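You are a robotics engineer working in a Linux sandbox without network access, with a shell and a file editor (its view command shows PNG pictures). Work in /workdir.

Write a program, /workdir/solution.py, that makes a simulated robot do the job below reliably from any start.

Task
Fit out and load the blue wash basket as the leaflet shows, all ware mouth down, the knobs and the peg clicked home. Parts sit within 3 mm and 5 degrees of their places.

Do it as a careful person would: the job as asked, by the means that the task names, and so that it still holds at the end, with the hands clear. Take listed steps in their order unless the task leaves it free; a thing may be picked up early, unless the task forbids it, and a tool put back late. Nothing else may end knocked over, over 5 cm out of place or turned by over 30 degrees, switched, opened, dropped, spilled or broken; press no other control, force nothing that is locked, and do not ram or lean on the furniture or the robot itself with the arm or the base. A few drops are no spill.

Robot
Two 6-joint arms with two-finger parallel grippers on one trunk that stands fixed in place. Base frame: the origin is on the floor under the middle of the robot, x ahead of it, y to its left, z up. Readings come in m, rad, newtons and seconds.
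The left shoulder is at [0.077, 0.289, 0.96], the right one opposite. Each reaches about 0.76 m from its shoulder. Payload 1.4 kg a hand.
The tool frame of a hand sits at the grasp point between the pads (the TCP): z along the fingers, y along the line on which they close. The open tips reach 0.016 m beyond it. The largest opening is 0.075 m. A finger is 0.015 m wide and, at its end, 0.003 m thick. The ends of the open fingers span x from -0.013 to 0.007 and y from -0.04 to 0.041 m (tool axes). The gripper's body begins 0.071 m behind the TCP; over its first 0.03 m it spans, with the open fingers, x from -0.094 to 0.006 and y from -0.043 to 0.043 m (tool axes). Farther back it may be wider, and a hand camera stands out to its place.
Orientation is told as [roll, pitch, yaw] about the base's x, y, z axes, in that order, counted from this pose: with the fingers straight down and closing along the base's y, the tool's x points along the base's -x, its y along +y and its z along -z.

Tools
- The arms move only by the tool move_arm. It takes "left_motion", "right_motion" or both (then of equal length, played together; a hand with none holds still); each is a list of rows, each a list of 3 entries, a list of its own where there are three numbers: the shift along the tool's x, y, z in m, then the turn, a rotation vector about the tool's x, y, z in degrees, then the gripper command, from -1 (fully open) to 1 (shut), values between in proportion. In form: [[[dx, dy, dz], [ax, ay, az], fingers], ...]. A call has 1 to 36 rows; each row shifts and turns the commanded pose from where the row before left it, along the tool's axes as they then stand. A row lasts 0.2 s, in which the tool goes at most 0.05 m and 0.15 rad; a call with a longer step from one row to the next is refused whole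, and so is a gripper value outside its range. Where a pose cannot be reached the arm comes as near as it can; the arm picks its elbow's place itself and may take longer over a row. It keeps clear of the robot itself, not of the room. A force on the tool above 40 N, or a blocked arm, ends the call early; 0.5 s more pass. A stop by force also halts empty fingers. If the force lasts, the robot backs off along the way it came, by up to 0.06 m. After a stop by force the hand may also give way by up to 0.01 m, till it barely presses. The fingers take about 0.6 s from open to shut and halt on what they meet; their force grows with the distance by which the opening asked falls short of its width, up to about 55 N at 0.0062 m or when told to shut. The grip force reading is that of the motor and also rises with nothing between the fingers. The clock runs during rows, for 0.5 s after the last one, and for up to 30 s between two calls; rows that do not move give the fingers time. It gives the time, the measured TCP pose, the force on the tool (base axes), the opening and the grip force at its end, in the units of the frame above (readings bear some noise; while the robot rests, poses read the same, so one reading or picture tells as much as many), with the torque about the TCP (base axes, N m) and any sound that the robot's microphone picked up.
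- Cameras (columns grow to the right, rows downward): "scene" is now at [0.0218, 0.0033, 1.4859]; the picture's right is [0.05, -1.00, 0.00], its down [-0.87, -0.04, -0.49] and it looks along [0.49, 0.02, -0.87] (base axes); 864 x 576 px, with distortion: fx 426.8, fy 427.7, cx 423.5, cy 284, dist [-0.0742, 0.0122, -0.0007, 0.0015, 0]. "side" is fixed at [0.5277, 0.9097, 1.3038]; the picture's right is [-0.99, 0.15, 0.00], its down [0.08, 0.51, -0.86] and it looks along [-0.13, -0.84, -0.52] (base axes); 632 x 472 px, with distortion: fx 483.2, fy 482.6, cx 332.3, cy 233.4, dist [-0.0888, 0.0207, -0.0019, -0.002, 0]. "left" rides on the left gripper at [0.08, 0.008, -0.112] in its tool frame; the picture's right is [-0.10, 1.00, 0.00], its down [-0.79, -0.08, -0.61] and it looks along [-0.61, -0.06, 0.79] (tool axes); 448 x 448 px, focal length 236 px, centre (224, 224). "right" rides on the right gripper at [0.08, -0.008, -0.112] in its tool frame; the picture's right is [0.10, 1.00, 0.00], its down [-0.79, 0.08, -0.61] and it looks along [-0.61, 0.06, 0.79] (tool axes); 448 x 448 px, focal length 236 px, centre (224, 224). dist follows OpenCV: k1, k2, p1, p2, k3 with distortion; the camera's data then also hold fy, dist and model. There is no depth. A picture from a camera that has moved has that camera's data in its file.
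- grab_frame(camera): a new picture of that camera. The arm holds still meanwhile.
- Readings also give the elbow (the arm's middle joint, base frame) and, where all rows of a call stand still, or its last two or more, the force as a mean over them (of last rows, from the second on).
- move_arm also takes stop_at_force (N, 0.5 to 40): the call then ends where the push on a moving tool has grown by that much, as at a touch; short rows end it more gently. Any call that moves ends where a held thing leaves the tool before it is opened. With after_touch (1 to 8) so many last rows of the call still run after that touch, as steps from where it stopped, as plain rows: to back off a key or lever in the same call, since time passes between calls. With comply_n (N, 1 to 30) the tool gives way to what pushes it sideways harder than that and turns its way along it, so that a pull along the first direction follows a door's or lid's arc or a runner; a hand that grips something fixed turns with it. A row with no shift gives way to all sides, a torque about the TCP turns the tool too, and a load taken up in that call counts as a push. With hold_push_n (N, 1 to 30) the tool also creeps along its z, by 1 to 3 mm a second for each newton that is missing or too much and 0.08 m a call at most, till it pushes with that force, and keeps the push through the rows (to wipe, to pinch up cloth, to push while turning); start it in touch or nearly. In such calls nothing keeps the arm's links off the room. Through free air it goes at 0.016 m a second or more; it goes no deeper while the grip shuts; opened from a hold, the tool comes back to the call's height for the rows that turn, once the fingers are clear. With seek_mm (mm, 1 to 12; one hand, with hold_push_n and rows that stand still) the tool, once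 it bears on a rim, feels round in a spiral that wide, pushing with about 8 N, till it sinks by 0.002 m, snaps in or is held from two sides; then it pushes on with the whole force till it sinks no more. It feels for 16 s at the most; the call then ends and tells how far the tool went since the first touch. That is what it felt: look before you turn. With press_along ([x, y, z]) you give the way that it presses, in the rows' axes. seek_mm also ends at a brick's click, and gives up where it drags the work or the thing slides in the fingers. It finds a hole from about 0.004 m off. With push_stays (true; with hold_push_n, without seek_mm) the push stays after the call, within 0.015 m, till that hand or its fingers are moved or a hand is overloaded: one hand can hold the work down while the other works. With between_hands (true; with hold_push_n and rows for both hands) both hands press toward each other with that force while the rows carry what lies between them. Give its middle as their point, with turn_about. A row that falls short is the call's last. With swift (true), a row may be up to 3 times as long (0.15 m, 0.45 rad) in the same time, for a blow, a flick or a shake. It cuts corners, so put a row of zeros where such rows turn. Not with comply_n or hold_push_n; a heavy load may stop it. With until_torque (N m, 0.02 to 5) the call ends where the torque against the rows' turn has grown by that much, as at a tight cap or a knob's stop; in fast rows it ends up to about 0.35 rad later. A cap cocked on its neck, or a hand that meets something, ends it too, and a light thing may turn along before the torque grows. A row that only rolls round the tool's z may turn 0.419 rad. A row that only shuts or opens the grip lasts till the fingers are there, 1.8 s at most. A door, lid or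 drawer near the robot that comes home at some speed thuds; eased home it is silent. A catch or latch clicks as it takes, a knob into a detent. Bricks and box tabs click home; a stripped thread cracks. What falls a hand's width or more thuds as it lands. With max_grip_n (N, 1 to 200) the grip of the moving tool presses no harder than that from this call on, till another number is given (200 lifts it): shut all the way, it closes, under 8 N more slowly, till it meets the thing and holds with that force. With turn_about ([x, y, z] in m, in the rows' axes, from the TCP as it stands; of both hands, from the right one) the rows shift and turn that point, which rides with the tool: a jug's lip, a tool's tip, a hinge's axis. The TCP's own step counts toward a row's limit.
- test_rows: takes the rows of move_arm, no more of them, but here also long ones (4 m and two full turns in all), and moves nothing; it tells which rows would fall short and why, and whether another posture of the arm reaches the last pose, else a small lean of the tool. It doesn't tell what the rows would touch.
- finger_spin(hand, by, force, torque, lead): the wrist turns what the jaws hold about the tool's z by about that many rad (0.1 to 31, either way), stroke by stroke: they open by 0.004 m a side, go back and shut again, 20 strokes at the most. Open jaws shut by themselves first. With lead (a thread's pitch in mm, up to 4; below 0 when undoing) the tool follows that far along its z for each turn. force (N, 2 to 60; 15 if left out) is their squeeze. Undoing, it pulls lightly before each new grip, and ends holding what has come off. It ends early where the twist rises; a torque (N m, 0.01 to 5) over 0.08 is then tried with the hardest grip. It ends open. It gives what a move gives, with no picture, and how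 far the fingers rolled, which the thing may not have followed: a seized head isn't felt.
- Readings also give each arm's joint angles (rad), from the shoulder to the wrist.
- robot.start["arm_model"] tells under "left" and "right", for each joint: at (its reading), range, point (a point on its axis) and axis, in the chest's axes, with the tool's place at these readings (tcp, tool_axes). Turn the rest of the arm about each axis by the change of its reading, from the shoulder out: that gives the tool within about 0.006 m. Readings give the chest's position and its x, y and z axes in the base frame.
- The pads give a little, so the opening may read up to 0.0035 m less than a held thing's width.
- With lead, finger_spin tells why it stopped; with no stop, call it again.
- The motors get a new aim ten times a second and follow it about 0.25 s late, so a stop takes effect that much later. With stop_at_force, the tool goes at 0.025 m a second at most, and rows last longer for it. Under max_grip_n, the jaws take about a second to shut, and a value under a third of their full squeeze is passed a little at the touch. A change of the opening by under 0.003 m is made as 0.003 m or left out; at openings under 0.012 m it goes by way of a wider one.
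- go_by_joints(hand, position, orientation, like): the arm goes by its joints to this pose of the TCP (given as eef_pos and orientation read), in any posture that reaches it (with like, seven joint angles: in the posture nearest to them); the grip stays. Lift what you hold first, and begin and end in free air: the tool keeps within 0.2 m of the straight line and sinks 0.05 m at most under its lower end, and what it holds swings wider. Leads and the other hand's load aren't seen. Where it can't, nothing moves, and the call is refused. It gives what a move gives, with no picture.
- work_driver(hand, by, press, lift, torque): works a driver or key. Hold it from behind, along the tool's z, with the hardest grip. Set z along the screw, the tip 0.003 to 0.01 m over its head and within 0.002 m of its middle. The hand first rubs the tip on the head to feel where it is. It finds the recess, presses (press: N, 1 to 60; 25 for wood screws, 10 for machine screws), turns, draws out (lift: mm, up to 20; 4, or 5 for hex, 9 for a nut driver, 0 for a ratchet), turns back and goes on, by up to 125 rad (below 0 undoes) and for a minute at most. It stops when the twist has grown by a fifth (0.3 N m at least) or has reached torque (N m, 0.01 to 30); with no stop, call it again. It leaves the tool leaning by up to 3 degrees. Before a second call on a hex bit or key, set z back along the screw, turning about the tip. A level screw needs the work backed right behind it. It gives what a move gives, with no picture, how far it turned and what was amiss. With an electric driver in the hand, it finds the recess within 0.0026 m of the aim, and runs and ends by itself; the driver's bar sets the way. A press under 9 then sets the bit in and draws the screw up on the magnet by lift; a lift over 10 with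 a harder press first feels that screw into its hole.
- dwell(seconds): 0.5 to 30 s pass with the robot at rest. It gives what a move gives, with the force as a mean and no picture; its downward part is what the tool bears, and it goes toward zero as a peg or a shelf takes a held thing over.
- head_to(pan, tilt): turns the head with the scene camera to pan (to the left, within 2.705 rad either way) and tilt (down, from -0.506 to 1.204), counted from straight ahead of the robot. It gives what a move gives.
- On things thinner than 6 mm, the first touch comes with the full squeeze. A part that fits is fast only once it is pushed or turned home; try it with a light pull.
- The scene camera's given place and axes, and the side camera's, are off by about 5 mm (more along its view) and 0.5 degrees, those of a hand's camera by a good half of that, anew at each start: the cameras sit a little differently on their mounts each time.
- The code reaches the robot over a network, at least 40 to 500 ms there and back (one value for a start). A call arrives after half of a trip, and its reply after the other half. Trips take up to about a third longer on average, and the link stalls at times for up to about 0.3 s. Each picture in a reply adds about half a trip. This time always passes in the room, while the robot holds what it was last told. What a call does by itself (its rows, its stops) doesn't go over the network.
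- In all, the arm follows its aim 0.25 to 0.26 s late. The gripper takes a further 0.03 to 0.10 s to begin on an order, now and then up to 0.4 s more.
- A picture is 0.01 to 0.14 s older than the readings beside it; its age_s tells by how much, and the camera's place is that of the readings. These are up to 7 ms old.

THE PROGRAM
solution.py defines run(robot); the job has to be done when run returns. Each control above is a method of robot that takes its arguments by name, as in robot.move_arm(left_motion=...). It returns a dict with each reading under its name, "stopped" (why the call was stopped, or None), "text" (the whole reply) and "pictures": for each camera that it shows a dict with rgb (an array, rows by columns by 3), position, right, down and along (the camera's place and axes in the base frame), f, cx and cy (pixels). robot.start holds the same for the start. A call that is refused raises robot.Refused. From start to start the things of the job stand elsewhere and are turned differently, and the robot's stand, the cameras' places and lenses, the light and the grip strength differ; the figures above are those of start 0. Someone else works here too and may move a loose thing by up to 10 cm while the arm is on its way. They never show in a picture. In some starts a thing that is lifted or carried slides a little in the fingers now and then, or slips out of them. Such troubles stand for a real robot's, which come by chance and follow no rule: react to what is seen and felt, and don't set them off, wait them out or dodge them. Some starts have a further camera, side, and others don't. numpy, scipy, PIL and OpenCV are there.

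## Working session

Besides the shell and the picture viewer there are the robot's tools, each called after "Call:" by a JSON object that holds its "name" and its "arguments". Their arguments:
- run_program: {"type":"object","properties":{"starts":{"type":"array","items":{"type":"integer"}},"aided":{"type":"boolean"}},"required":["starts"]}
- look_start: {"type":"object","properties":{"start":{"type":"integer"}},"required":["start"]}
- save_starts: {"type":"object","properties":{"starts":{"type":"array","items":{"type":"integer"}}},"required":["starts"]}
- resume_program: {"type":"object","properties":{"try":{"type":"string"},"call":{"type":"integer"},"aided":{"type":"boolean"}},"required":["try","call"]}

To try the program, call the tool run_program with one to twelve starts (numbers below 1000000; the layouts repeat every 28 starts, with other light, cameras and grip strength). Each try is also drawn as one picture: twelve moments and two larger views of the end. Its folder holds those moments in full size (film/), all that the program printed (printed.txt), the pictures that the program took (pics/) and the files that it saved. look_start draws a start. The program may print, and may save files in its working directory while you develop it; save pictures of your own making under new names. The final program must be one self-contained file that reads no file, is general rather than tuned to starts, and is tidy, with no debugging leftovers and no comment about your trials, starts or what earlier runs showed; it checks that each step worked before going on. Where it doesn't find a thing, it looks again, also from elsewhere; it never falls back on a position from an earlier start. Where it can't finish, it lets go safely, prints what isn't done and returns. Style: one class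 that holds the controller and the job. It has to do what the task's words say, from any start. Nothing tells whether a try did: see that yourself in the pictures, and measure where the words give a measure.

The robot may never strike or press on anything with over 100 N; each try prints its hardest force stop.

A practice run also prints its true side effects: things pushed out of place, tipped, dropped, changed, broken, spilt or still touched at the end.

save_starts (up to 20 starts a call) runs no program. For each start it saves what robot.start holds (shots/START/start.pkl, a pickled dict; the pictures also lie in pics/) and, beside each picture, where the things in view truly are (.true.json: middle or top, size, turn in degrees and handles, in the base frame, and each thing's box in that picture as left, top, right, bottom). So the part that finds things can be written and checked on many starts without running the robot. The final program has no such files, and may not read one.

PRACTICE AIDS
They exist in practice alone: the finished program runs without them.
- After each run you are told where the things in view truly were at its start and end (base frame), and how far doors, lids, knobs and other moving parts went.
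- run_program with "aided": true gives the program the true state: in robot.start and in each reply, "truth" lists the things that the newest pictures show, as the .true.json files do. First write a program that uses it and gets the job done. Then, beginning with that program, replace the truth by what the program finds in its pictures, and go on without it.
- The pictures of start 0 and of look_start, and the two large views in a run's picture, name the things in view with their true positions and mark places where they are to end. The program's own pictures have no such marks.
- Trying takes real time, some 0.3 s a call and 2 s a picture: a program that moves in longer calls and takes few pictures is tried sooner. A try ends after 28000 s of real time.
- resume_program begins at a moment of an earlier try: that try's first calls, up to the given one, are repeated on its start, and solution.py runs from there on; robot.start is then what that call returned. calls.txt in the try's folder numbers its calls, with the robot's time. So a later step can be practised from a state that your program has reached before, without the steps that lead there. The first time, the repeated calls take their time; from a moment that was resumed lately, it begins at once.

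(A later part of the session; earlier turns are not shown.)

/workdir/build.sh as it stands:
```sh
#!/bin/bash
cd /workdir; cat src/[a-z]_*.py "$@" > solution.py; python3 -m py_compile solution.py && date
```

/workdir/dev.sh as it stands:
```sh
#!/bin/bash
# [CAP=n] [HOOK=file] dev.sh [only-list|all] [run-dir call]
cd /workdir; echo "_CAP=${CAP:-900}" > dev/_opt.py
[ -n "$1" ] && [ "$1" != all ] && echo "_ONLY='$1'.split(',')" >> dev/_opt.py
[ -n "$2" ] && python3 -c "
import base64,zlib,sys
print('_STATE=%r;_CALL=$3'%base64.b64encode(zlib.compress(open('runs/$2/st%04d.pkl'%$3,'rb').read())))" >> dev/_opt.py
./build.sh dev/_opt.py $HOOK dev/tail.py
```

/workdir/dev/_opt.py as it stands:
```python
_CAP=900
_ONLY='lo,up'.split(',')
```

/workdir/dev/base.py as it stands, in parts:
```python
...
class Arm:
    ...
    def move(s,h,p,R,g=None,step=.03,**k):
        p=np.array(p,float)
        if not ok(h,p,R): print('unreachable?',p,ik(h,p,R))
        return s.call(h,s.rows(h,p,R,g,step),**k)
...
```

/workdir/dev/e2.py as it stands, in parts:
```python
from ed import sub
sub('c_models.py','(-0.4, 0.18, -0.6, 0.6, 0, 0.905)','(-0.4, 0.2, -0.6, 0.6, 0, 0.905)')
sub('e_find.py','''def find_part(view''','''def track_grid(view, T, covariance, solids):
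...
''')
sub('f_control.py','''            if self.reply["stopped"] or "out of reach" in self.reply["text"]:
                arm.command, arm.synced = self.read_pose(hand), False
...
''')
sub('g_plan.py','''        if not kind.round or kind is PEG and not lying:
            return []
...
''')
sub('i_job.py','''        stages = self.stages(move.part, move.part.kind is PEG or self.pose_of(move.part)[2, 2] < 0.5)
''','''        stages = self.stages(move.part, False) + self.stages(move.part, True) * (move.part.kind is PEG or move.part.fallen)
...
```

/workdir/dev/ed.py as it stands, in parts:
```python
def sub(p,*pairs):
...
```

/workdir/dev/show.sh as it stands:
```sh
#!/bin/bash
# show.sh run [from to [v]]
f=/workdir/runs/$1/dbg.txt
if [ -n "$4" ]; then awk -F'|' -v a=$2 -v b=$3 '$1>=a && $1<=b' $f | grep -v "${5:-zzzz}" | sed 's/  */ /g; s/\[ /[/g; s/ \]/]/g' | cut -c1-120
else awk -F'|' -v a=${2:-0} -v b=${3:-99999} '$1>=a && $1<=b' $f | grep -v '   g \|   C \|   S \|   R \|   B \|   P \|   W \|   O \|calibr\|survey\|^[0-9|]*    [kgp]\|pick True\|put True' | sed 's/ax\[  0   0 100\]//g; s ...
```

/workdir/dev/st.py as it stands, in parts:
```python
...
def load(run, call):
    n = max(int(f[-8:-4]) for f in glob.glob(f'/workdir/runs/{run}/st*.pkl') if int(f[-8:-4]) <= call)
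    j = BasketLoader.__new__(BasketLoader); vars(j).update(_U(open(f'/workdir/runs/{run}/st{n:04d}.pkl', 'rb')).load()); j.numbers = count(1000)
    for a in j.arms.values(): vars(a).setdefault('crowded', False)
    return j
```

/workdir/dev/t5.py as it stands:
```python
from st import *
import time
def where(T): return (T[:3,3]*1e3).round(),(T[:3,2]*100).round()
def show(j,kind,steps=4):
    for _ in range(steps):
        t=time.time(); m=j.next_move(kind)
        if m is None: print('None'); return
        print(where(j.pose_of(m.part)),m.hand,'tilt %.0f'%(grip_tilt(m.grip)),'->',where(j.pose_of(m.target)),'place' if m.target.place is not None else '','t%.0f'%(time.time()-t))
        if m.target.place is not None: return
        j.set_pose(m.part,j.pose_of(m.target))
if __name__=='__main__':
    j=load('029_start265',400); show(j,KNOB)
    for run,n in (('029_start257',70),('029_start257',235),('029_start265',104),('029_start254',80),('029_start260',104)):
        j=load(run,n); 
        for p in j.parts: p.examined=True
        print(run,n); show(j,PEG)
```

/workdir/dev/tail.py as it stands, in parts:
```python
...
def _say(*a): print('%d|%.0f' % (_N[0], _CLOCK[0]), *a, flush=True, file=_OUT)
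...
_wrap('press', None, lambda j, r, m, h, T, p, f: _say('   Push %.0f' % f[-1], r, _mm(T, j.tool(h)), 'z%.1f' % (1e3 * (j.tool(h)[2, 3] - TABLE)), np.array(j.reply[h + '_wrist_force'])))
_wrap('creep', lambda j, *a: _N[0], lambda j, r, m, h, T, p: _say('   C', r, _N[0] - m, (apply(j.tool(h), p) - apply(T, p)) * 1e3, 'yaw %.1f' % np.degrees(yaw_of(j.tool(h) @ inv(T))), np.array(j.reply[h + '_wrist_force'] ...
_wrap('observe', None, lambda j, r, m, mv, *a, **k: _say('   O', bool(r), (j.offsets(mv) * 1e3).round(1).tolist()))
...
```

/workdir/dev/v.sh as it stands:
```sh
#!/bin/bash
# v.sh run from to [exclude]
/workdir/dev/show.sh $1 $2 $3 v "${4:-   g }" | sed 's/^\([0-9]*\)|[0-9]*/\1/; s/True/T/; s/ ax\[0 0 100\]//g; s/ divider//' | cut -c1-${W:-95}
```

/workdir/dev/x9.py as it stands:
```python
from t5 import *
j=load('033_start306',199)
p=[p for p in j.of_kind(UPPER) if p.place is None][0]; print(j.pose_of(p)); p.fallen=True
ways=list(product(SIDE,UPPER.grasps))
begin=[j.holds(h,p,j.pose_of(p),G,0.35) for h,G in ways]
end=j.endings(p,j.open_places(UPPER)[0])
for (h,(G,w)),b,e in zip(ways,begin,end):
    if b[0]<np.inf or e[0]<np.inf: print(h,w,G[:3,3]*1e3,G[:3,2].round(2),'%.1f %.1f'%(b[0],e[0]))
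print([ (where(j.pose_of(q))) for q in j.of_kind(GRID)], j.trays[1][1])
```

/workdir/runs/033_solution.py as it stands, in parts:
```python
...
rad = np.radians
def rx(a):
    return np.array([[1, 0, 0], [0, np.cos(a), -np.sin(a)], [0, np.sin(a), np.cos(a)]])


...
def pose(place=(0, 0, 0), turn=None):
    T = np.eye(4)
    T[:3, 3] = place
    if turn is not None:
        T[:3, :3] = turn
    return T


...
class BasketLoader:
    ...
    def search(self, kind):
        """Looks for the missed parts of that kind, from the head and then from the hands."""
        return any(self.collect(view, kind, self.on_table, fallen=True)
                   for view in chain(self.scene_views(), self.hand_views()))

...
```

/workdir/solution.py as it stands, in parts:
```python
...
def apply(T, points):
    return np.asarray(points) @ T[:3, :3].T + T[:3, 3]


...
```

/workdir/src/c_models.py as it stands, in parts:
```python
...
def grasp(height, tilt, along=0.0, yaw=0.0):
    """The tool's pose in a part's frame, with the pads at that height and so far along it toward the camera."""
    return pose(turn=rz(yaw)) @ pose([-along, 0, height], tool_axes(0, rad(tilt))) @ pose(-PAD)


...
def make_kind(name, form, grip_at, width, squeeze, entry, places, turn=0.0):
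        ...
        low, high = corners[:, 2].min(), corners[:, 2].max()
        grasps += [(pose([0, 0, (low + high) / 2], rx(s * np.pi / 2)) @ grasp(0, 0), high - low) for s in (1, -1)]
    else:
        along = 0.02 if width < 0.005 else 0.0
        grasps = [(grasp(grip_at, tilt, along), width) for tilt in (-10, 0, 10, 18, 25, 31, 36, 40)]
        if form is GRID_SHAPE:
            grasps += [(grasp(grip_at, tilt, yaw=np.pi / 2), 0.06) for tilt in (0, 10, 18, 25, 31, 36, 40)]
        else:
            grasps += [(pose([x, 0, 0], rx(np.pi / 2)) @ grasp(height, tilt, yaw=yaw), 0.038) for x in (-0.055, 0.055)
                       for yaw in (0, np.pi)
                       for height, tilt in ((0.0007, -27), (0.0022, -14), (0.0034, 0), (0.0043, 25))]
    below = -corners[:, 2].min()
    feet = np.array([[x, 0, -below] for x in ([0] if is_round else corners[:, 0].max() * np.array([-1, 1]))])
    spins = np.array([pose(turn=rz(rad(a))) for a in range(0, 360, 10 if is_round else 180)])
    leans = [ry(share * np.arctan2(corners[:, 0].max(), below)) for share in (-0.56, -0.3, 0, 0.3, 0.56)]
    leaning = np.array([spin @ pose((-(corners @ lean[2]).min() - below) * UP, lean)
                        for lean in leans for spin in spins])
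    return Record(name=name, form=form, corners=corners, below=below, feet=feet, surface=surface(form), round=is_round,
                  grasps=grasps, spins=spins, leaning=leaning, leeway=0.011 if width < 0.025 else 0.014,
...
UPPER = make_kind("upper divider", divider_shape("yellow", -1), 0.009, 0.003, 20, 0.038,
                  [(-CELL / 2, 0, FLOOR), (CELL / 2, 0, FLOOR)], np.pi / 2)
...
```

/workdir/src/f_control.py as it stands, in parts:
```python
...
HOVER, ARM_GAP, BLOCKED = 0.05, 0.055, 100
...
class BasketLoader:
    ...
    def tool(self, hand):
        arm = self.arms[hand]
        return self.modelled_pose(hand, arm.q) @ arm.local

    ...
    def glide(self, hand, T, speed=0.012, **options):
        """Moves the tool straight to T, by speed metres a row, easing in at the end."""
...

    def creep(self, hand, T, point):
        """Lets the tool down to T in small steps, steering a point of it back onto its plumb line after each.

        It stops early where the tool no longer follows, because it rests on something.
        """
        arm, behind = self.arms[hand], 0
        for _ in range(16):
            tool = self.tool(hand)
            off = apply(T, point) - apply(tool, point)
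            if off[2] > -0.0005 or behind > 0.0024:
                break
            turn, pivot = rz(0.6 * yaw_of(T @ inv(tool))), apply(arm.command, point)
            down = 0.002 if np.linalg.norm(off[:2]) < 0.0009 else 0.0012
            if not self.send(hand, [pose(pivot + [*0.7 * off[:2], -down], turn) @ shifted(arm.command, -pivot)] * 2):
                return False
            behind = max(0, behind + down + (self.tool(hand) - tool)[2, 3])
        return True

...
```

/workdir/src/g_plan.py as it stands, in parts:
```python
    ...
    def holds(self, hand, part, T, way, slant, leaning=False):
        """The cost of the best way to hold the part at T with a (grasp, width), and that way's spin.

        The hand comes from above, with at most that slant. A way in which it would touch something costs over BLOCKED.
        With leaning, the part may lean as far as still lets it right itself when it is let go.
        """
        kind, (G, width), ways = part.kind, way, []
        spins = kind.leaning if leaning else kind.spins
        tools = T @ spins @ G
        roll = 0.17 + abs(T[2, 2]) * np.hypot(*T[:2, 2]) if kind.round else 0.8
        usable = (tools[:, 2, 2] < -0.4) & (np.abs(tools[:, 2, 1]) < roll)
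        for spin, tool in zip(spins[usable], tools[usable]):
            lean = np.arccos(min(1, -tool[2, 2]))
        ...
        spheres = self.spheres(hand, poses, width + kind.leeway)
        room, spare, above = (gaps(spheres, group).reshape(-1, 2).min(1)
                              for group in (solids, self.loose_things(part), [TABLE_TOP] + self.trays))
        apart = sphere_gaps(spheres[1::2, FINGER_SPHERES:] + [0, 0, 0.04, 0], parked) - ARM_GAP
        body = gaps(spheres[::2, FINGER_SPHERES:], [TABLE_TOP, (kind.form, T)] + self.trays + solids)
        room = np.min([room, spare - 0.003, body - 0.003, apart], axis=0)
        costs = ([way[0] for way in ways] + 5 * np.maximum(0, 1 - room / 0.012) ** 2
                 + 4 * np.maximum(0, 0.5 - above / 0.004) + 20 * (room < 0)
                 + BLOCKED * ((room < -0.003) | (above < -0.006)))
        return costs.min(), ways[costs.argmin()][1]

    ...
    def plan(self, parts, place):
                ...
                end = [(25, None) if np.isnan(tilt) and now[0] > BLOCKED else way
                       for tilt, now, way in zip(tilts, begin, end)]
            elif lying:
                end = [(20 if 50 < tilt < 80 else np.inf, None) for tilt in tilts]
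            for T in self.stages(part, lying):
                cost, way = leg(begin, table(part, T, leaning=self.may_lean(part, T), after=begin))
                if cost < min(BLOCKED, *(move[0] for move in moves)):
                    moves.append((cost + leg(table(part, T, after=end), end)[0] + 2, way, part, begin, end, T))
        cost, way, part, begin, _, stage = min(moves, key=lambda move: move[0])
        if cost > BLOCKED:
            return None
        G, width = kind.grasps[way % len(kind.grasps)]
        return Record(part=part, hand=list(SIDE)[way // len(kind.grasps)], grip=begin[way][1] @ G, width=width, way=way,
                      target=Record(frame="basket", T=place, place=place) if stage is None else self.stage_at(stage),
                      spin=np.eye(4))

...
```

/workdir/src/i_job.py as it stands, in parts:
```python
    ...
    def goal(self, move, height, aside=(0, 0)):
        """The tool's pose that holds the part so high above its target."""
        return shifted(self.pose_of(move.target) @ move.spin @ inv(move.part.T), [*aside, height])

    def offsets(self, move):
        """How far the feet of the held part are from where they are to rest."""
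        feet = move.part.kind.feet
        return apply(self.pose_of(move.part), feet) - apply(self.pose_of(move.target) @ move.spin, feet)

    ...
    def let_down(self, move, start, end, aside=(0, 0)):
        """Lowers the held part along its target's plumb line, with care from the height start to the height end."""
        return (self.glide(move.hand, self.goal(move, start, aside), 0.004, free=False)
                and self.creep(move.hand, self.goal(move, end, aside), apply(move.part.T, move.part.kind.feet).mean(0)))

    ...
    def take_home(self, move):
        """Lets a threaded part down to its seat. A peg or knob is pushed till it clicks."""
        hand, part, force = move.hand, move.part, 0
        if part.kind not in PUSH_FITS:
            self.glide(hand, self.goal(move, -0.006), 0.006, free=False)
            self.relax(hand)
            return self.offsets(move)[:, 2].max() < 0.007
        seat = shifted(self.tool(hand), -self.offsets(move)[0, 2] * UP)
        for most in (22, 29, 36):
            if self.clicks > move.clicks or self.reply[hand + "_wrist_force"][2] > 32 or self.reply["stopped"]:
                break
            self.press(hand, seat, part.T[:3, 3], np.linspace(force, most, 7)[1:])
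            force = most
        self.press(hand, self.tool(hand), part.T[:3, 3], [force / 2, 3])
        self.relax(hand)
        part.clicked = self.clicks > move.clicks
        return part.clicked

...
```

View /workdir/v/a.png

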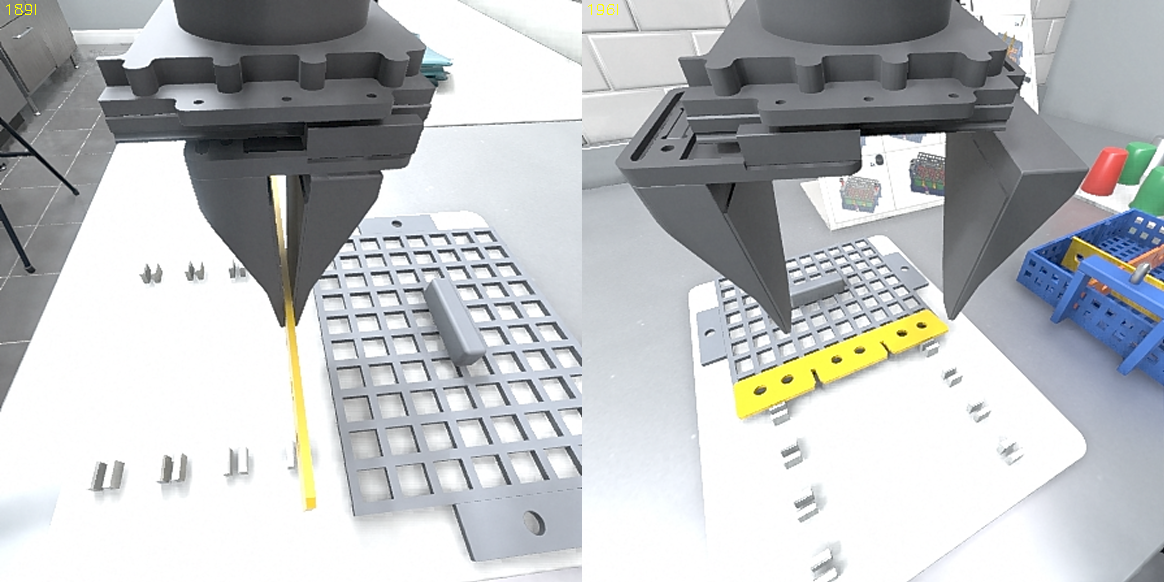

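```bash
cd /workdir/dev; python3 - <<'E'
from ed import sub
sub('c_models.py', '''            grasps += [(pose([x, 0, 0], rx(np.pi / 2)) @ grasp(height, tilt, yaw=yaw), 0.038) for x in (-0.055, 0.055)
                       for yaw in (0, np.pi)
                       for height, tilt in ((0.0007, -27), (0.0022, -14), (0.0034, 0), (0.0043, 25))]''',
'''            grasps += [(pose([x, 0, 0], rx(rad(roll))) @ grasp(height, tilt, yaw=yaw), 0.038)
                       for x, yaw in product((-0.055, 0.055), (0, np.pi))
                       for height, tilt, roll in ((0.0007, -27, 90), (0.0022, -14, 90), (0.0034, 0, 90),
                                                  (0.0043, 25, 90), (0.0004, 0, 78), (0.0004, 0, 102))]''')
sub('g_plan.py', '''                 + BLOCKED * ((room < -0.003) | (above < -0.006)))''', '''                 + BLOCKED * ((room < -0.003) | (above < -0.006)) + BLOCKED * ((room < -0.01) | (above < -0.009)))''',
'''A way in which it would touch something costs over BLOCKED.
''', '''A way in which it would brush something costs over
        BLOCKED, and over twice that if it would run into it.
''',
'''        cost, way, part, begin, _, stage = min(moves, key=lambda move: move[0])
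        if cost > BLOCKED:
            return None
''', '''        cost, way, part, begin, end, stage = min(moves, key=lambda move: move[0])
        if cost > BLOCKED and (stage is not None or begin[way][0] > 2 * BLOCKED or end[way][0] > BLOCKED):
            return None
''')
E
grep -n "grip_tilt(pose(turn=rx" ../src/g_plan.py; python3 x9.py | grep -v "inf [0-9]"; cat > x3.py <<'E'
from t5 import *
j=load('033_start306',199); show(j,UPPER)
E
python3 x3.py
```

```text
128:                ways.append((np.inf if T is None else 5 + cost + grip_tilt(pose(turn=rx(-np.pi / 2)) @ G) / 10, None))
[[ 0.02   0.203  0.979  0.531]
 [ 1.    -0.01  -0.018  0.446]
 [ 0.006  0.979 -0.203  0.76 ]
 [ 0.     0.     0.     1.   ]]
left 0.038 [-51.36   -8.946   0.   ] [-0.45  0.89 -0.  ] 138.4 inf
left 0.038 [-55.5    -9.195  -1.954] [0.   0.98 0.21] 130.7 10.1
left 0.038 [58.64  -8.946  0.   ] [-0.45  0.89 -0.  ] 139.2 7.4
left 0.038 [54.5   -9.195 -1.954] [0.   0.98 0.21] 129.5 11.2
left 0.038 [55.5   -9.195 -1.954] [0.   0.98 0.21] 129.1 10.8
[(array([621., 446., 761.]), array([  0.,  -0., 100.]))] [[ 1.     0.024  0.     0.457]
 [-0.024  1.     0.     0.445]
 [ 0.     0.     1.     0.74 ]
 [ 0.     0.     0.     1.   ]]
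(array([531., 446., 760.]), array([ 98.,  -2., -20.])) left tilt nan -> (array([447.,  83., 766.]), array([  0.,   0., 100.])) place t39
```

```bash
cd /workdir; ls runs/033_start306/st*; CAP=400 ./dev.sh lo,up 033_start306 198; cp solution.py runs/034_solution.py
```

```text
runs/033_start306/st0044.pkl
runs/033_start306/st0090.pkl
runs/033_start306/st0101.pkl
runs/033_start306/st0142.pkl
runs/033_start306/st0179.pkl
runs/033_start306/st0192.pkl
runs/033_start306/st0198.pkl
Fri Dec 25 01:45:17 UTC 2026
```

Call:
{"name": "resume_program", "arguments": {"try": "033_start306", "call": 198}}

```text
start 306: the program ran to its end; ended at 814 s after 307 calls; force stops 0; side effects: none; picture: runs/034_start306/film.png
truly, at the start (base frame, m): wash basket middle [0.55, 0.144, 0.789], turned -1.0 degrees; lower divider middle [0.41, 0.452, 0.767], turned -91.0 degrees; upper divider middle [0.477, 0.451, 0.767], turned -91.0 degrees; lower divider middle [0.443, 0.452, 0.767], turned -91.0 degrees; upper divider middle [0.511, 0.451, 0.767], turned -91.0 degrees; sauce pot middle [0.579, -0.165, 0.779], turned -88.0 degrees; sauce pot middle [0.493, -0.085, 0.779], turned -88.0 degrees; sauce pot middle [0.664, -0.246, 0.779], turned -88.0 degrees; tasting cup middle [0.498, -0.251, 0.781], turned -88.0 degrees; tasting cup middle [0.659, -0.08, 0.781], turned -88.0 degrees; tasting cup middle [0.496, -0.168, 0.781], turned -88.0 degrees; milk pot middle [0.581, -0.248, 0.779], turned -88.0 degrees; milk pot middle [0.576, -0.082, 0.779], turned -88.0 degrees; milk pot middle [0.662, -0.163, 0.779], turned -88.0 degrees; hold-down grid middle [0.624, 0.449, 0.761], turned -91.0 degrees; lock knob middle [0.381, -0.024, 0.75], turned 8.0 degrees
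truly, at the end (base frame, m): wash basket middle [0.44, 0.12, 0.789], turned -89.0 degrees; lower divider middle [0.483, 0.121, 0.767], turned 91.0 degrees; upper divider middle [0.45, 0.153, 0.767], turned -179.0 degrees; lower divider middle [0.417, 0.12, 0.767], turned 91.0 degrees; upper divider middle [0.452, 0.087, 0.767], turned 1.0 degrees; sauce pot middle [0.579, -0.165, 0.779], turned -88.0 degrees; sauce pot middle [0.493, -0.085, 0.779], turned -88.0 degrees; sauce pot middle [0.664, -0.246, 0.779], turned -88.0 degrees; tasting cup middle [0.498, -0.251, 0.781], turned -88.0 degrees; tasting cup middle [0.659, -0.08, 0.781], turned -88.0 degrees; tasting cup middle [0.496, -0.168, 0.781], turned -88.0 degrees; milk pot middle [0.581, -0.248, 0.779], turned -88.0 degrees; milk pot middle [0.576, -0.082, 0.779], turned -88.0 degrees; milk pot middle [0.662, -0.163, 0.779], turned -88.0 degrees; hold-down grid middle [0.623, 0.449, 0.761], turned -91.0 degrees; lock knob middle [0.381, -0.024, 0.75], turned 8.0 degrees
Not done: 1 x peg
Not done: 3 x sauce pot
Not done: 3 x tasting cup
Not done: 3 x milk pot
Not done: 1 x grid
Not done: 2 x knob
cpu 75 calls 505
```

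```bash
cd /workdir; W=130 dev/v.sh 034_start306 198 520 '    g\|   B \|   W \|   C \|Push\|  P l.*T\|  P r.*T'
```

```text
198 STEP lower T
198 PLAN upper [531 446 760] ax[98 -2 -20] left tilt nan w38 -> place [447 83 766] t35
206 pick T open 36.7 F 18
221 hand_over T open 2.4
223 P r upper right False 0.21 n34 [0. 0. 0.][0. 0. 0.]
226 O T [[17.0, 2.4, 42.9], [17.4, 2.4, 54.8]]
229 O T [[0.1, 0.2, 47.1], [0.1, -0.6, 48.9]]
234 O T [[-0.7, 0.8, 45.3], [-0.7, 0.2, 45.3]]
242 O T [[-3.2, -5.7, 36.5], [-3.2, -4.6, 39.3]]
250 O T [[-5.7, -3.2, 35.1], [-5.6, -3.6, 38.6]]
263 O T [[-0.4, -1.4, 29.3], [-0.4, -1.1, 33.2]]
269 O T [[1.6, 1.3, 52.1], [1.6, 1.8, 51.9]]
278 O T [[1.9, 4.6, 37.9], [1.9, 3.3, 38.3]]
286 O T [[-8.3, -3.2, 35.6], [-8.2, -3.7, 39.9]]
297 O T [[-6.0, -2.7, 34.1], [-5.9, -3.2, 38.7]]
301 O T [[-1.5, -0.4, 50.7], [-1.5, -0.9, 51.7]]
307 O T [[-5.9, -9.0, 37.5], [-5.9, -8.0, 40.1]]
319 O T [[-0.5, -1.3, 26.9], [-0.5, -1.0, 28.8]]
333 O T [[-0.7, -1.4, 24.3], [-0.7, -1.2, 28.1]]
341 O T [[2.7, 1.5, 46.6], [2.7, 1.1, 47.7]]
350 O T [[-0.6, -1.5, 28.6], [-0.6, -1.2, 31.2]]
365 O T [[-0.4, 6.4, 29.1], [-0.3, 5.9, 30.2]]
377 O T [[-6.4, 0.4, 33.0], [-6.3, 0.1, 38.6]]
381 O T [[-4.1, 2.5, 46.9], [-4.1, 2.5, 47.7]]
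387 O T [[-8.2, -3.2, 35.6], [-8.1, -3.9, 39.7]]
397 O T [[-0.5, -1.8, 30.5], [-0.5, -0.3, 32.1]]
414 O T [[-4.8, -1.2, 36.9], [-4.8, -1.9, 38.4]]
418 O T [[0.2, -3.1, 50.6], [0.2, -2.5, 50.1]]
425 O T [[-5.3, -7.9, 37.3], [-5.3, -8.4, 39.9]]
435 O T [[3.3, -3.9, 38.0], [3.3, -4.2, 36.4]]
446 O T [[6.1, -0.5, 37.7], [6.4, 0.0, 25.5]]
447 put False
450 set_aside T
455 examine upper T [450 83 794] ax[-14 -5 99] x[-99 -1 -14] t11
455 PLAN upper [450 83 794] ax[-14 -5 99] left tilt 10 w3 -> place [446 82 766] t0
463 pick T open 2.4 F 22
470 O T [[-3.6, 1.4, 27.6], [-1.7, 1.0, 54.8]]
473 O T [[-2.5, -0.5, 53.5], [-2.5, 1.2, 53.2]]
476 O T [[-2.1, -0.8, 47.3], [-2.1, -0.3, 50.6]]
483 O T [[-4.2, 4.4, 37.2], [-4.1, 3.1, 39.5]]
495 P r upper left False 0.32 n76 [0. 0. 0.][0. 0. 0.]
495 O T [[-0.3, -0.1, 29.1], [-0.2, -0.1, 32.8]]
497 put T
503 CHECK upper T [-0.1 -0. 2.1] 
503 STEP upper T
```

```bash
cd /workdir; W=130 dev/v.sh 034_start306 221 270 '   B \|   W '; W=130 dev/v.sh 034_start306 476 503 '   B \|   W '
```

```text
221 hand_over T open 2.4
223 P r upper right False 0.21 n34 [0. 0. 0.][0. 0. 0.]
226 P l upper right T 0.91 n130 [18.4 0.5 -5.9][0. 3.6 0.1]
226 O T [[17.0, 2.4, 42.9], [17.4, 2.4, 54.8]]
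228 P r upper right T 0.69 n67 [-0.7 0.1 1.1][-0.3 0.1 0.3]
229 P l upper right T 0.93 n132 [0.7 -0.3 -1.3][-0. -0. -0.1]
229 O T [[0.1, 0.2, 47.1], [0.1, -0.6, 48.9]]
230 g T [-0.8 -1.3 -6.][-0.6 0.3 -0.2] z89.2 [1.6 1.4 0.1]
231 g T [-1.7 -1. -6.][-0.6 0.6 0.3] z89.2 [-0.3 -0.5 -0.1]
232 g T [-0.7 -0.2 -4.][-0.3 0.3 0.2] z91.2 [0.7 0.9 0.]
233 P r upper right T 0.69 n64 [-0.1 0.1 0.][-0.2 0. 0.1]
234 P l upper right T 0.91 n134 [-0.1 -0.2 -0.2][-0. -0.2 -0.]
234 O T [[-0.7, 0.8, 45.3], [-0.7, 0.2, 45.3]]
235 g T [-0.2 1. 0.7][0.1 -0.3 0.1] z91.1 [1.2 0.9 0.1]
239 C T 4 [0.5 -0.5 8.] yaw -0.2 [0.5 0.4 -0.4]
240 Push 3 T [-4.4 -4. -4.][-0.9 1.1 0.1] z82.2 [-0.8 -1.8 1.1]
241 P r upper right T 0.62 n56 [-0. 0. 0.][-0.2 0. -0.]
242 P l upper right T 0.90 n132 [-0. -0.4 0.1][0. -0. -0.1]
242 O T [[-3.2, -5.7, 36.5], [-3.2, -4.6, 39.3]]
243 g T [-0.1 0.1 0.9][0.1 0.4 -0.1] z97.3 [0.4 0.4 -0.8]
244 g T [1.3 0.5 -0.1][0.2 -0.1 0.2] z95.3 [1.1 0.5 -0.5]
245 g T [-0.6 -0.5 -1.1][-0.1 -0.1 -0.1] z89.2 [0.8 0.3 0.1]
247 C T 2 [-0.1 0.4 9.9] yaw -0.1 [0.4 -0.3 0.1]
248 Push 3 T [-4.6 -3.6 -4.6][-0.9 1.2 0.1] z83.5 [0.4 0.3 3.2]
249 P r upper right T 0.63 n58 [-0.2 0.1 -0.][0. -0. 0.1]
250 P l upper right T 0.90 n131 [0.2 -0.3 -0.][0. 0.1 -0.]
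250 O T [[-5.7, -3.2, 35.1], [-5.6, -3.6, 38.6]]
251 g T [0.5 0.2 0.3][-0. 0. 0.1] z96.6 [-0.4 1.4 0.]
252 g T [0.1 1. 2.1][0.2 -0.2 0.] z97.4 [-1.4 -0.9 0.5]
253 g T [0. -0.1 0.7][0.1 -0.2 0.1] z91.1 [0.3 -0.3 0.6]
260 C T 7 [-0.5 -1.5 3.9] yaw -0.1 [-2.4 -1.5 1.5]
261 Push 3 T [-2.4 -0.8 -4.9][-0.1 0.6 0.1] z77.7 [0.9 1.1 -0.2]
262 P r upper right T 0.65 n60 [0.3 0.1 0.2][0.1 0. 0.]
263 P l upper right T 0.87 n128 [0. -0.2 -0.3][0. 0. -0.]
263 O T [[-0.4, -1.4, 29.3], [-0.4, -1.1, 33.2]]
264 g T [0.8 0.2 18.7][-0.1 -0.1 -0.] z58.0 [-0.8 -0.4 8.2]
266 g T [0.5 -0.2 -0.2][-0.1 -0.1 -0.1] z96.0 [-0.1 0.3 0.3]
267 g T [0.8 -0.5 2.2][-0. -0.1 -0.1] z97.5 [-1.5 -1.7 0.5]
268 P r upper right T 0.61 n59 [0.3 -0.1 0.2][-0.1 0. -0.]
269 P l upper right T 0.90 n129 [-0.5 -0.1 -0.2][-0. -0.1 -0.]
269 O T [[1.6, 1.3, 52.1], [1.6, 1.8, 51.9]]
270 g T [-1.8 -0.7 -1.8][-0.1 0.3 0.] z88.4 [-0.5 0.7 0.2]
476 P r upper left T 0.36 n74 [-0.3 0.2 0.7][-0.1 0.5 -0.]
476 O T [[-2.1, -0.8, 47.3], [-2.1, -0.3, 50.6]]
477 g T [0.1 1.8 -0.6][0.2 0.1 0.4] z95.7 [0.4 -1.2 -0.1]
480 C T 3 [1.6 1.3 10.4] yaw 0.5 [-1.3 -0.6 -0.6]
481 Push 3 T [-5.1 2.2 -4.6][0.4 1.1 -0.1] z90.0 [-0.6 0.8 2.]
482 P l upper left T 0.96 n110 [-0. 0.1 -0.][0. 0. 0.]
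483 P r upper left T 0.43 n87 [-0.4 0. -0.2][-0. -0. 0.]
483 O T [[-4.2, 4.4, 37.2], [-4.1, 3.1, 39.5]]
484 g T [0. 1.6 -1.8][0.1 0.1 -0.2] z100.7 [-0.9 -0.2 -1.4]
485 g T [0.8 -0.1 0.4][-0. -0.2 -0.] z101.8 [0.6 -0.8 -1.]
486 g T [0.5 -1.9 2.4][-0.3 -0.3 -0.] z98.8 [0.6 0. -0.6]
493 C T 7 [-0.6 0.1 -2.] yaw 0.0 [-1.7 1.3 -1.]
494 P l upper left T 0.94 n107 [0.1 -0.1 0.1][-0. 0. -0.]
495 P r upper left False 0.32 n76 [0. 0. 0.][0. 0. 0.]
495 O T [[-0.3, -0.1, 29.1], [-0.2, -0.1, 32.8]]
496 g T [0.1 -0.7 7.1][0.2 0.4 -0.2] z52.5 [-0.4 0.4 5.6]
497 put T
499 g T [0.2 -0.1 -0.5][0. 0. -0.] z101.9 [-0.7 0.1 -2.3]
501 P l upper basket T 0.81 n125 [-0. -0.1 1.8][0. -0.2 -0.]
503 P l upper basket T 0.87 n84 [-0. 0.3 0.3][0.3 0. -0.]
503 CHECK upper T [-0.1 -0. 2.1] 
503 STEP upper T
```

```bash
cd /workdir; cat > dev/x10.py <<'E'
import re,sys,glob,collections,numpy as np
rows=[]
for pat in sys.argv[1:]:
  for f in sorted(glob.glob(f'/workdir/runs/{pat}*/dbg.txt')):
    kind=None;C=None
    for l in open(f):
        m=re.search(r'PLAN (\w+).*-> (\w+)',l)
        if m: kind=m.group(1) if m.group(2)=='place' else None
        m=re.search(r' C True (\d+) \[([^\]]*)\]',l)
        if m and kind in('lower','upper','grid','knob','peg'): C=[float(x) for x in m.group(2).split()]
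        m=re.search(r' O True (\[.*\])',l)
        if m and C:
            o=np.array(eval(m.group(1))); e={'lower':38,'upper':38,'grid':19,'knob':14,'peg':13}[kind]
            d=e-o[:,2].max(); a=np.abs(o[:,:2]).max(); ok=d>2.8 and a<3.5 or kind=='peg' and d>.6 and a<2
            rows.append((kind,C[2],ok)); C=None
for k in ('peg','lower','upper','grid','knob'):
    print(k,[f'{a}-{b}: {sum(r[2] for r in rows if r[0]==k and a<=r[1]<b)}/{sum(1 for r in rows if r[0]==k and a<=r[1]<b)}' for a,b in ((-9,1),(1,4),(4,7),(7,9),(9,30))])
E
python3 dev/x10.py 028 031 032; python3 dev/x10.py 033
```

```text
peg ['-9-1: 0/0', '1-4: 0/0', '4-7: 0/0', '7-9: 0/0', '9-30: 0/0']
lower ['-9-1: 12/12', '1-4: 1/1', '4-7: 2/4', '7-9: 1/4', '9-30: 0/2']
upper ['-9-1: 10/10', '1-4: 1/1', '4-7: 2/2', '7-9: 2/3', '9-30: 0/1']
grid ['-9-1: 0/0', '1-4: 0/0', '4-7: 0/0', '7-9: 0/0', '9-30: 0/0']
knob ['-9-1: 0/0', '1-4: 0/0', '4-7: 0/0', '7-9: 0/0', '9-30: 0/0']Traceback (most recent call last):
  File "/workdir/dev/x10.py", line 13, in <module>
    o=np.array(eval(m.group(1))); e={'lower':38,'upper':38,'grid':19,'knob':14,'peg':13}[kind]
                                    ~~~~~~~~~~~~~~~~~~~~~~~~~~~~~~~~~~~~~~~~~~~~~~~~~~~~^^^^^^
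KeyError: None
```

```bash
cd /workdir; sed -i "s/if m: kind=m.group(1) if m.group(2)=='place' else None/if m: kind=m.group(1) if m.group(2)=='place' else None; C=None/; s/r' C True (\\\\d+) \\\\\[(\[^\\\\\]\]\*)\\\\\]'/XX/" dev/x10.py; sed -i "s/r'PLAN (\\\\w+).\*-> (\\\\w+)'/r'PLAN (\\\\w+).*-> (\\\\w+)'/" dev/x10.py; grep -n "XX\|search" dev/x10.py; git status >/dev/null 2>&1; grep -m3 " C True" runs/032_start278/dbg.txt;  grep -m3 "PLAN" runs/032_start278/dbg.txt
```

```text
7:        m=re.search(r'PLAN (\w+).*-> (\w+)',l)
9:        m=re.search(XX,l)
11:        m=re.search(r' O True (\[.*\])',l)
118|319    C True 7 [ 0.3 -0.4  5.8] yaw -0.1 [ 0.1  0.  -0.4]
168|436    C True 6 [-1.8  0.9 -0.4] yaw 0.0 [-0.6  1.2 -1.1]
203|516    C True 7 [-0.1  0.1 -0.6] yaw -0.0 [ 0.8 -0.4  0.7]
56|164 PLAN peg [ 396 -233  757] ax[ 78 -62  -2] right tilt 90 w20 -> place [341 120 794] ax[  0   0 100] t8
76|220 PLAN peg [ 385 -211  756] ax[89 46  1] right tilt 90 w20 -> place [341 120 794] ax[  0   0 100] t8
126|332 PLAN grid [615 451 761] ax[  0   0 100] left tilt 31 w60 -> place [452 122 833] ax[  0   0 100] t0
```

```bash
cd /workdir; sed -i "s/re.search(XX,l)/re.search(r' C True (\\\\d+) \\\\[([^\\\\]]*)\\\\]',l)/" dev/x10.py; python3 dev/x10.py 028 029 031 032
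```

```text
peg ['-9-1: 1/1', '1-4: 32/34', '4-7: 18/39', '7-9: 3/20', '9-30: 3/27']
lower ['-9-1: 6/6', '1-4: 1/1', '4-7: 1/3', '7-9: 0/1', '9-30: 0/2']
upper ['-9-1: 6/6', '1-4: 1/1', '4-7: 1/1', '7-9: 1/1', '9-30: 0/0']
grid ['-9-1: 32/33', '1-4: 2/22', '4-7: 1/12', '7-9: 1/1', '9-30: 0/14']
knob ['-9-1: 39/39', '1-4: 10/10', '4-7: 11/11', '7-9: 3/5', '9-30: 3/10']
```

```bash
cd /workdir/dev; python3 - <<'E'
from ed import sub
sub('f_control.py', '''        It stops early where the tool no longer follows, because it rests on something.
        """
        arm, behind = self.arms[hand], 0
''', '''        It stops early where the tool no longer follows, because it rests on something. Higher than clear
        above T it is more likely held by the joints' friction, so it is given more time there.
        """
        arm, behind = self.arms[hand], 0
''', 'def creep(self, hand, T, point):', 'def creep(self, hand, T, point, clear):',
'''            if off[2] > -0.0005 or behind > 0.0024:
''', '''            high = -off[2] > clear
            if off[2] > -0.0005 or behind > (0.007 if high else 0.0024):
''',
'''            behind = max(0, behind + down + (self.tool(hand) - tool)[2, 3])
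''', '''            sunk = (tool - self.tool(hand))[2, 3]
            behind = 0 if high and sunk > down / 2 else max(0, behind + down - sunk)
''')
sub('i_job.py', '''        return (self.glide(move.hand, self.goal(move, start, aside), 0.004, free=False)
                and self.creep(move.hand, self.goal(move, end, aside), apply(move.part.T, move.part.kind.feet).mean(0)))''',
'''        foot = apply(move.part.T, move.part.kind.feet).mean(0)
        return (self.glide(move.hand, self.goal(move, start, aside), 0.004, free=False)
                and self.creep(move.hand, self.goal(move, end, aside), foot, start - end - 0.005))''',
'''        """Lets a threaded part down to its seat. A peg or knob is pushed till it clicks."""''',
'''        """Lets a threaded part down to its seat. A peg or knob is pushed till it clicks.

        A divider slides the last of its way by itself, should the fingers come down on one that crosses it.
        """''',
'''            return self.offsets(move)[:, 2].max() < 0.007''', '''            return self.offsets(move)[:, 2].max() < (0.016 if part.kind is UPPER else 0.007)''')
s=open('tail.py').read().replace("lambda j, r, m, h, T, p: _say('   C'","lambda j, r, m, h, T, p, c: _say('   C'"); open('tail.py','w').write(s)
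E
cd /workdir; echo "_INJECT={'sa':(4,8,.25),'ta':(4,8,.25),'mi':(4,8,.25),'n':2}" > dev/inj.py; CAP=1600 HOOK=dev/inj.py ./dev.sh all; export OMP_NUM_THREADS=1; python3 dev/smoke.py 028_start230 130 | tail -5; cp solution.py runs/035_solution.py
```

```text
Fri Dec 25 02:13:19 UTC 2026
diverged 67 grab_frame
cpu 38 calls 67
```

Call:
{"name": "run_program", "arguments": {"starts": [307,308,309,310]}}

```text
start 307: the program ran to its end; ended at 1600 s after 841 calls; force stops 0; side effects: none; picture: runs/035_start307/film.png
truly, at the start (base frame, m): wash basket middle [0.532, 0.152, 0.789], turned -11.0 degrees; lower divider middle [0.398, 0.472, 0.767], turned -93.0 degrees; upper divider middle [0.466, 0.468, 0.767], turned -93.0 degrees; lower divider middle [0.432, 0.47, 0.767], turned -93.0 degrees; upper divider middle [0.5, 0.466, 0.767], turned -93.0 degrees; sauce pot middle [0.568, -0.16, 0.779], turned -90.0 degrees; sauce pot middle [0.485, -0.077, 0.779], turned -90.0 degrees; sauce pot middle [0.651, -0.243, 0.779], turned -90.0 degrees; tasting cup middle [0.485, -0.243, 0.781], turned -90.0 degrees; tasting cup middle [0.651, -0.077, 0.781], turned -90.0 degrees; tasting cup middle [0.485, -0.16, 0.781], turned -90.0 degrees; milk pot middle [0.568, -0.243, 0.779], turned -90.0 degrees; milk pot middle [0.568, -0.077, 0.779], turned -90.0 degrees; milk pot middle [0.651, -0.16, 0.779], turned -90.0 degrees; hold-down grid middle [0.613, 0.46, 0.761], turned -93.0 degrees; lock knob middle [0.387, -0.036, 0.758], turned -1.0 degrees
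truly, at the end (base frame, m): wash basket middle [0.428, 0.124, 0.789], turned -88.0 degrees; lower divider middle [0.471, 0.125, 0.767], turned 92.0 degrees; upper divider middle [0.437, 0.157, 0.767], turned -178.0 degrees; lower divider middle [0.406, 0.123, 0.767], turned 92.0 degrees; upper divider middle [0.44, 0.091, 0.767], turned -178.0 degrees; sauce pot middle [0.505, 0.061, 0.779], turned -69.0 degrees; sauce pot middle [0.501, 0.191, 0.779], turned -89.0 degrees; sauce pot middle [0.504, 0.126, 0.779], turned -48.0 degrees; tasting cup middle [0.439, 0.124, 0.781], turned -52.0 degrees; tasting cup middle [0.44, 0.058, 0.781], turned -141.0 degrees; tasting cup middle [0.437, 0.189, 0.781], turned -48.0 degrees; milk pot middle [0.371, 0.185, 0.779], turned -49.0 degrees; milk pot middle [0.373, 0.122, 0.779], turned -57.0 degrees; milk pot middle [0.377, 0.057, 0.779], turned -40.0 degrees; hold-down grid middle [0.439, 0.125, 0.833], turned -88.0 degrees; lock knob middle [0.435, 0.235, 0.835], turned 80.0 degrees
cpu 238 calls 841

start 308: the program ran to its end; ended at 1622 s after 784 calls; force stops 0; side effects: none; picture: runs/035_start308/film.png
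truly, at the start (base frame, m): wash basket middle [0.5, 0.051, 0.789], turned -29.0 degrees; lower divider middle [0.356, 0.38, 0.767], turned -94.0 degrees; upper divider middle [0.423, 0.375, 0.767], turned -94.0 degrees; lower divider middle [0.389, 0.378, 0.767], turned -94.0 degrees; upper divider middle [0.457, 0.373, 0.767], turned -94.0 degrees; sauce pot middle [0.518, -0.26, 0.779], turned -90.0 degrees; sauce pot middle [0.435, -0.177, 0.779], turned -90.0 degrees; sauce pot middle [0.601, -0.343, 0.779], turned -90.0 degrees; tasting cup middle [0.435, -0.343, 0.781], turned -90.0 degrees; tasting cup middle [0.601, -0.177, 0.781], turned -90.0 degrees; tasting cup middle [0.435, -0.26, 0.781], turned -90.0 degrees; milk pot middle [0.518, -0.343, 0.779], turned -90.0 degrees; milk pot middle [0.518, -0.177, 0.779], turned -90.0 degrees; milk pot middle [0.601, -0.26, 0.779], turned -90.0 degrees; hold-down grid middle [0.57, 0.365, 0.761], turned -94.0 degrees; lock knob middle [0.333, -0.136, 0.758], turned 167.0 degrees
truly, at the end (base frame, m): wash basket middle [0.386, 0.017, 0.789], turned -89.0 degrees; lower divider middle [0.43, 0.018, 0.767], turned 91.0 degrees; upper divider middle [0.396, 0.05, 0.767], turned -179.0 degrees; lower divider middle [0.364, 0.016, 0.767], turned 91.0 degrees; upper divider middle [0.398, -0.016, 0.767], turned -179.0 degrees; sauce pot middle [0.46, 0.082, 0.779], turned -51.0 degrees; sauce pot middle [0.462, 0.018, 0.779], turned -68.0 degrees; sauce pot middle [0.463, -0.047, 0.779], turned -47.0 degrees; tasting cup middle [0.396, 0.016, 0.781], turned -115.0 degrees; tasting cup middle [0.399, -0.048, 0.781], turned -150.0 degrees; tasting cup middle [0.396, 0.082, 0.781], turned -149.0 degrees;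 milk pot middle [0.33, 0.081, 0.779], turned -31.0 degrees; milk pot middle [0.331, 0.016, 0.779], turned -51.0 degrees; milk pot middle [0.334, -0.05, 0.779], turned -48.0 degrees; hold-down grid middle [0.397, 0.016, 0.833], turned -89.0 degrees; lock knob middle [0.394, 0.128, 0.835], turned -64.0 degrees
cpu 240 calls 784

start 309: the program ran to its end; ended at 3635 s after 1223 calls; force stops 0; side effects: none; picture: runs/035_start309/film.png
truly, at the start (base frame, m): wash basket middle [0.516, -0.012, 0.789], turned 89.0 degrees; lower divider middle [0.366, 0.321, 0.767], turned -92.0 degrees; upper divider middle [0.434, 0.319, 0.767], turned -92.0 degrees; lower divider middle [0.4, 0.32, 0.767], turned -92.0 degrees; upper divider middle [0.468, 0.318, 0.767], turned -92.0 degrees; sauce pot middle [0.535, -0.311, 0.779], turned -92.0 degrees; sauce pot middle [0.454, -0.225, 0.779], turned -92.0 degrees; sauce pot middle [0.615, -0.396, 0.779], turned -92.0 degrees; tasting cup middle [0.449, -0.391, 0.781], turned -92.0 degrees; tasting cup middle [0.62, -0.23, 0.781], turned -92.0 degrees; tasting cup middle [0.452, -0.308, 0.781], turned -92.0 degrees; milk pot middle [0.532, -0.394, 0.779], turned -92.0 degrees; milk pot middle [0.537, -0.228, 0.779], turned -92.0 degrees; milk pot middle [0.618, -0.313, 0.779], turned -92.0 degrees; hold-down grid middle [0.607, 0.364, 0.761], turned 82.0 degrees; lock knob middle [0.311, -0.197, 0.75], turned -31.0 degrees
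truly, at the end (base frame, m): wash basket middle [0.41, 0.002, 0.789], turned -89.0 degrees; lower divider middle [0.453, 0.002, 0.767], turned 91.0 degrees; upper divider middle [0.42, 0.035, 0.767], turned -179.0 degrees; lower divider middle [0.387, 0.001, 0.767], turned 91.0 degrees; upper divider middle [0.421, -0.031, 0.767], turned -179.0 degrees; sauce pot middle [0.483, 0.068, 0.779], turned -51.0 degrees; sauce pot middle [0.484, 0.004, 0.779], turned -60.0 degrees; sauce pot middle [0.615, -0.396, 0.779], turned -92.0 degrees; tasting cup middle [0.419, 0.068, 0.781], turned -19.0 degrees; tasting cup middle [0.422, -0.062, 0.781], turned -142.0 degrees; tasting cup middle [0.421, 0.002, 0.781], turned -45.0 degrees; milk pot middle [0.354, 0.001, 0.779], turned -33.0 degrees; milk pot middle [0.353, 0.065, 0.779], turned -54.0 degrees; milk pot middle [0.357, -0.063, 0.779], turned -43.0 degrees; hold-down grid middle [0.421, 0.001, 0.833], turned 91.0 degrees; lock knob middle [0.418, 0.113, 0.835], turned 2.0 degrees
Not done: 1 x sauce pot
cpu 2152 calls 1223

start 310: the program ran to its end; ended at 1738 s after 937 calls; force stops 0; side effects: none; picture: runs/035_start310/film.png
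truly, at the start (base frame, m): wash basket middle [0.504, 0.142, 0.789], turned 178.0 degrees; lower divider middle [0.415, 0.485, 0.767], turned -91.0 degrees; upper divider middle [0.483, 0.484, 0.767], turned -91.0 degrees; lower divider middle [0.449, 0.484, 0.767], turned -91.0 degrees; upper divider middle [0.517, 0.483, 0.767], turned -91.0 degrees; sauce pot middle [0.568, -0.16, 0.779], turned -90.0 degrees; sauce pot middle [0.485, -0.077, 0.779], turned -90.0 degrees; sauce pot middle [0.651, -0.243, 0.779], turned -90.0 degrees; tasting cup middle [0.485, -0.243, 0.781], turned -90.0 degrees; tasting cup middle [0.651, -0.077, 0.781], turned -90.0 degrees; tasting cup middle [0.485, -0.16, 0.781], turned -90.0 degrees; milk pot middle [0.568, -0.243, 0.779], turned -90.0 degrees; milk pot middle [0.568, -0.077, 0.779], turned -90.0 degrees; milk pot middle [0.651, -0.16, 0.779], turned -90.0 degrees; hold-down grid middle [0.63, 0.482, 0.761], turned -91.0 degrees; lock knob middle [0.407, -0.02, 0.75], turned -8.0 degrees
truly, at the end (base frame, m): wash basket middle [0.426, 0.135, 0.789], turned -92.0 degrees; lower divider middle [0.469, 0.134, 0.767], turned 88.0 degrees; upper divider middle [0.437, 0.167, 0.767], turned 178.0 degrees; lower divider middle [0.403, 0.136, 0.767], turned 88.0 degrees; upper divider middle [0.435, 0.102, 0.767], turned 178.0 degrees; sauce pot middle [0.497, 0.066, 0.779], turned 10.0 degrees; sauce pot middle [0.504, 0.197, 0.779], turned -93.0 degrees; sauce pot middle [0.501, 0.133, 0.779], turned -52.0 degrees; tasting cup middle [0.435, 0.134, 0.781], turned -50.0 degrees; tasting cup middle [0.435, 0.068, 0.781], turned -142.0 degrees; tasting cup middle [0.437, 0.2, 0.781], turned -63.0 degrees; milk pot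 middle [0.372, 0.201, 0.779], turned -44.0 degrees; milk pot middle [0.371, 0.136, 0.779], turned -62.0 degrees; milk pot middle [0.369, 0.072, 0.779], turned -59.0 degrees; hold-down grid middle [0.437, 0.134, 0.833], turned -92.0 degrees; lock knob middle [0.44, 0.246, 0.835], turned 70.0 degrees
cpu 281 calls 937
```

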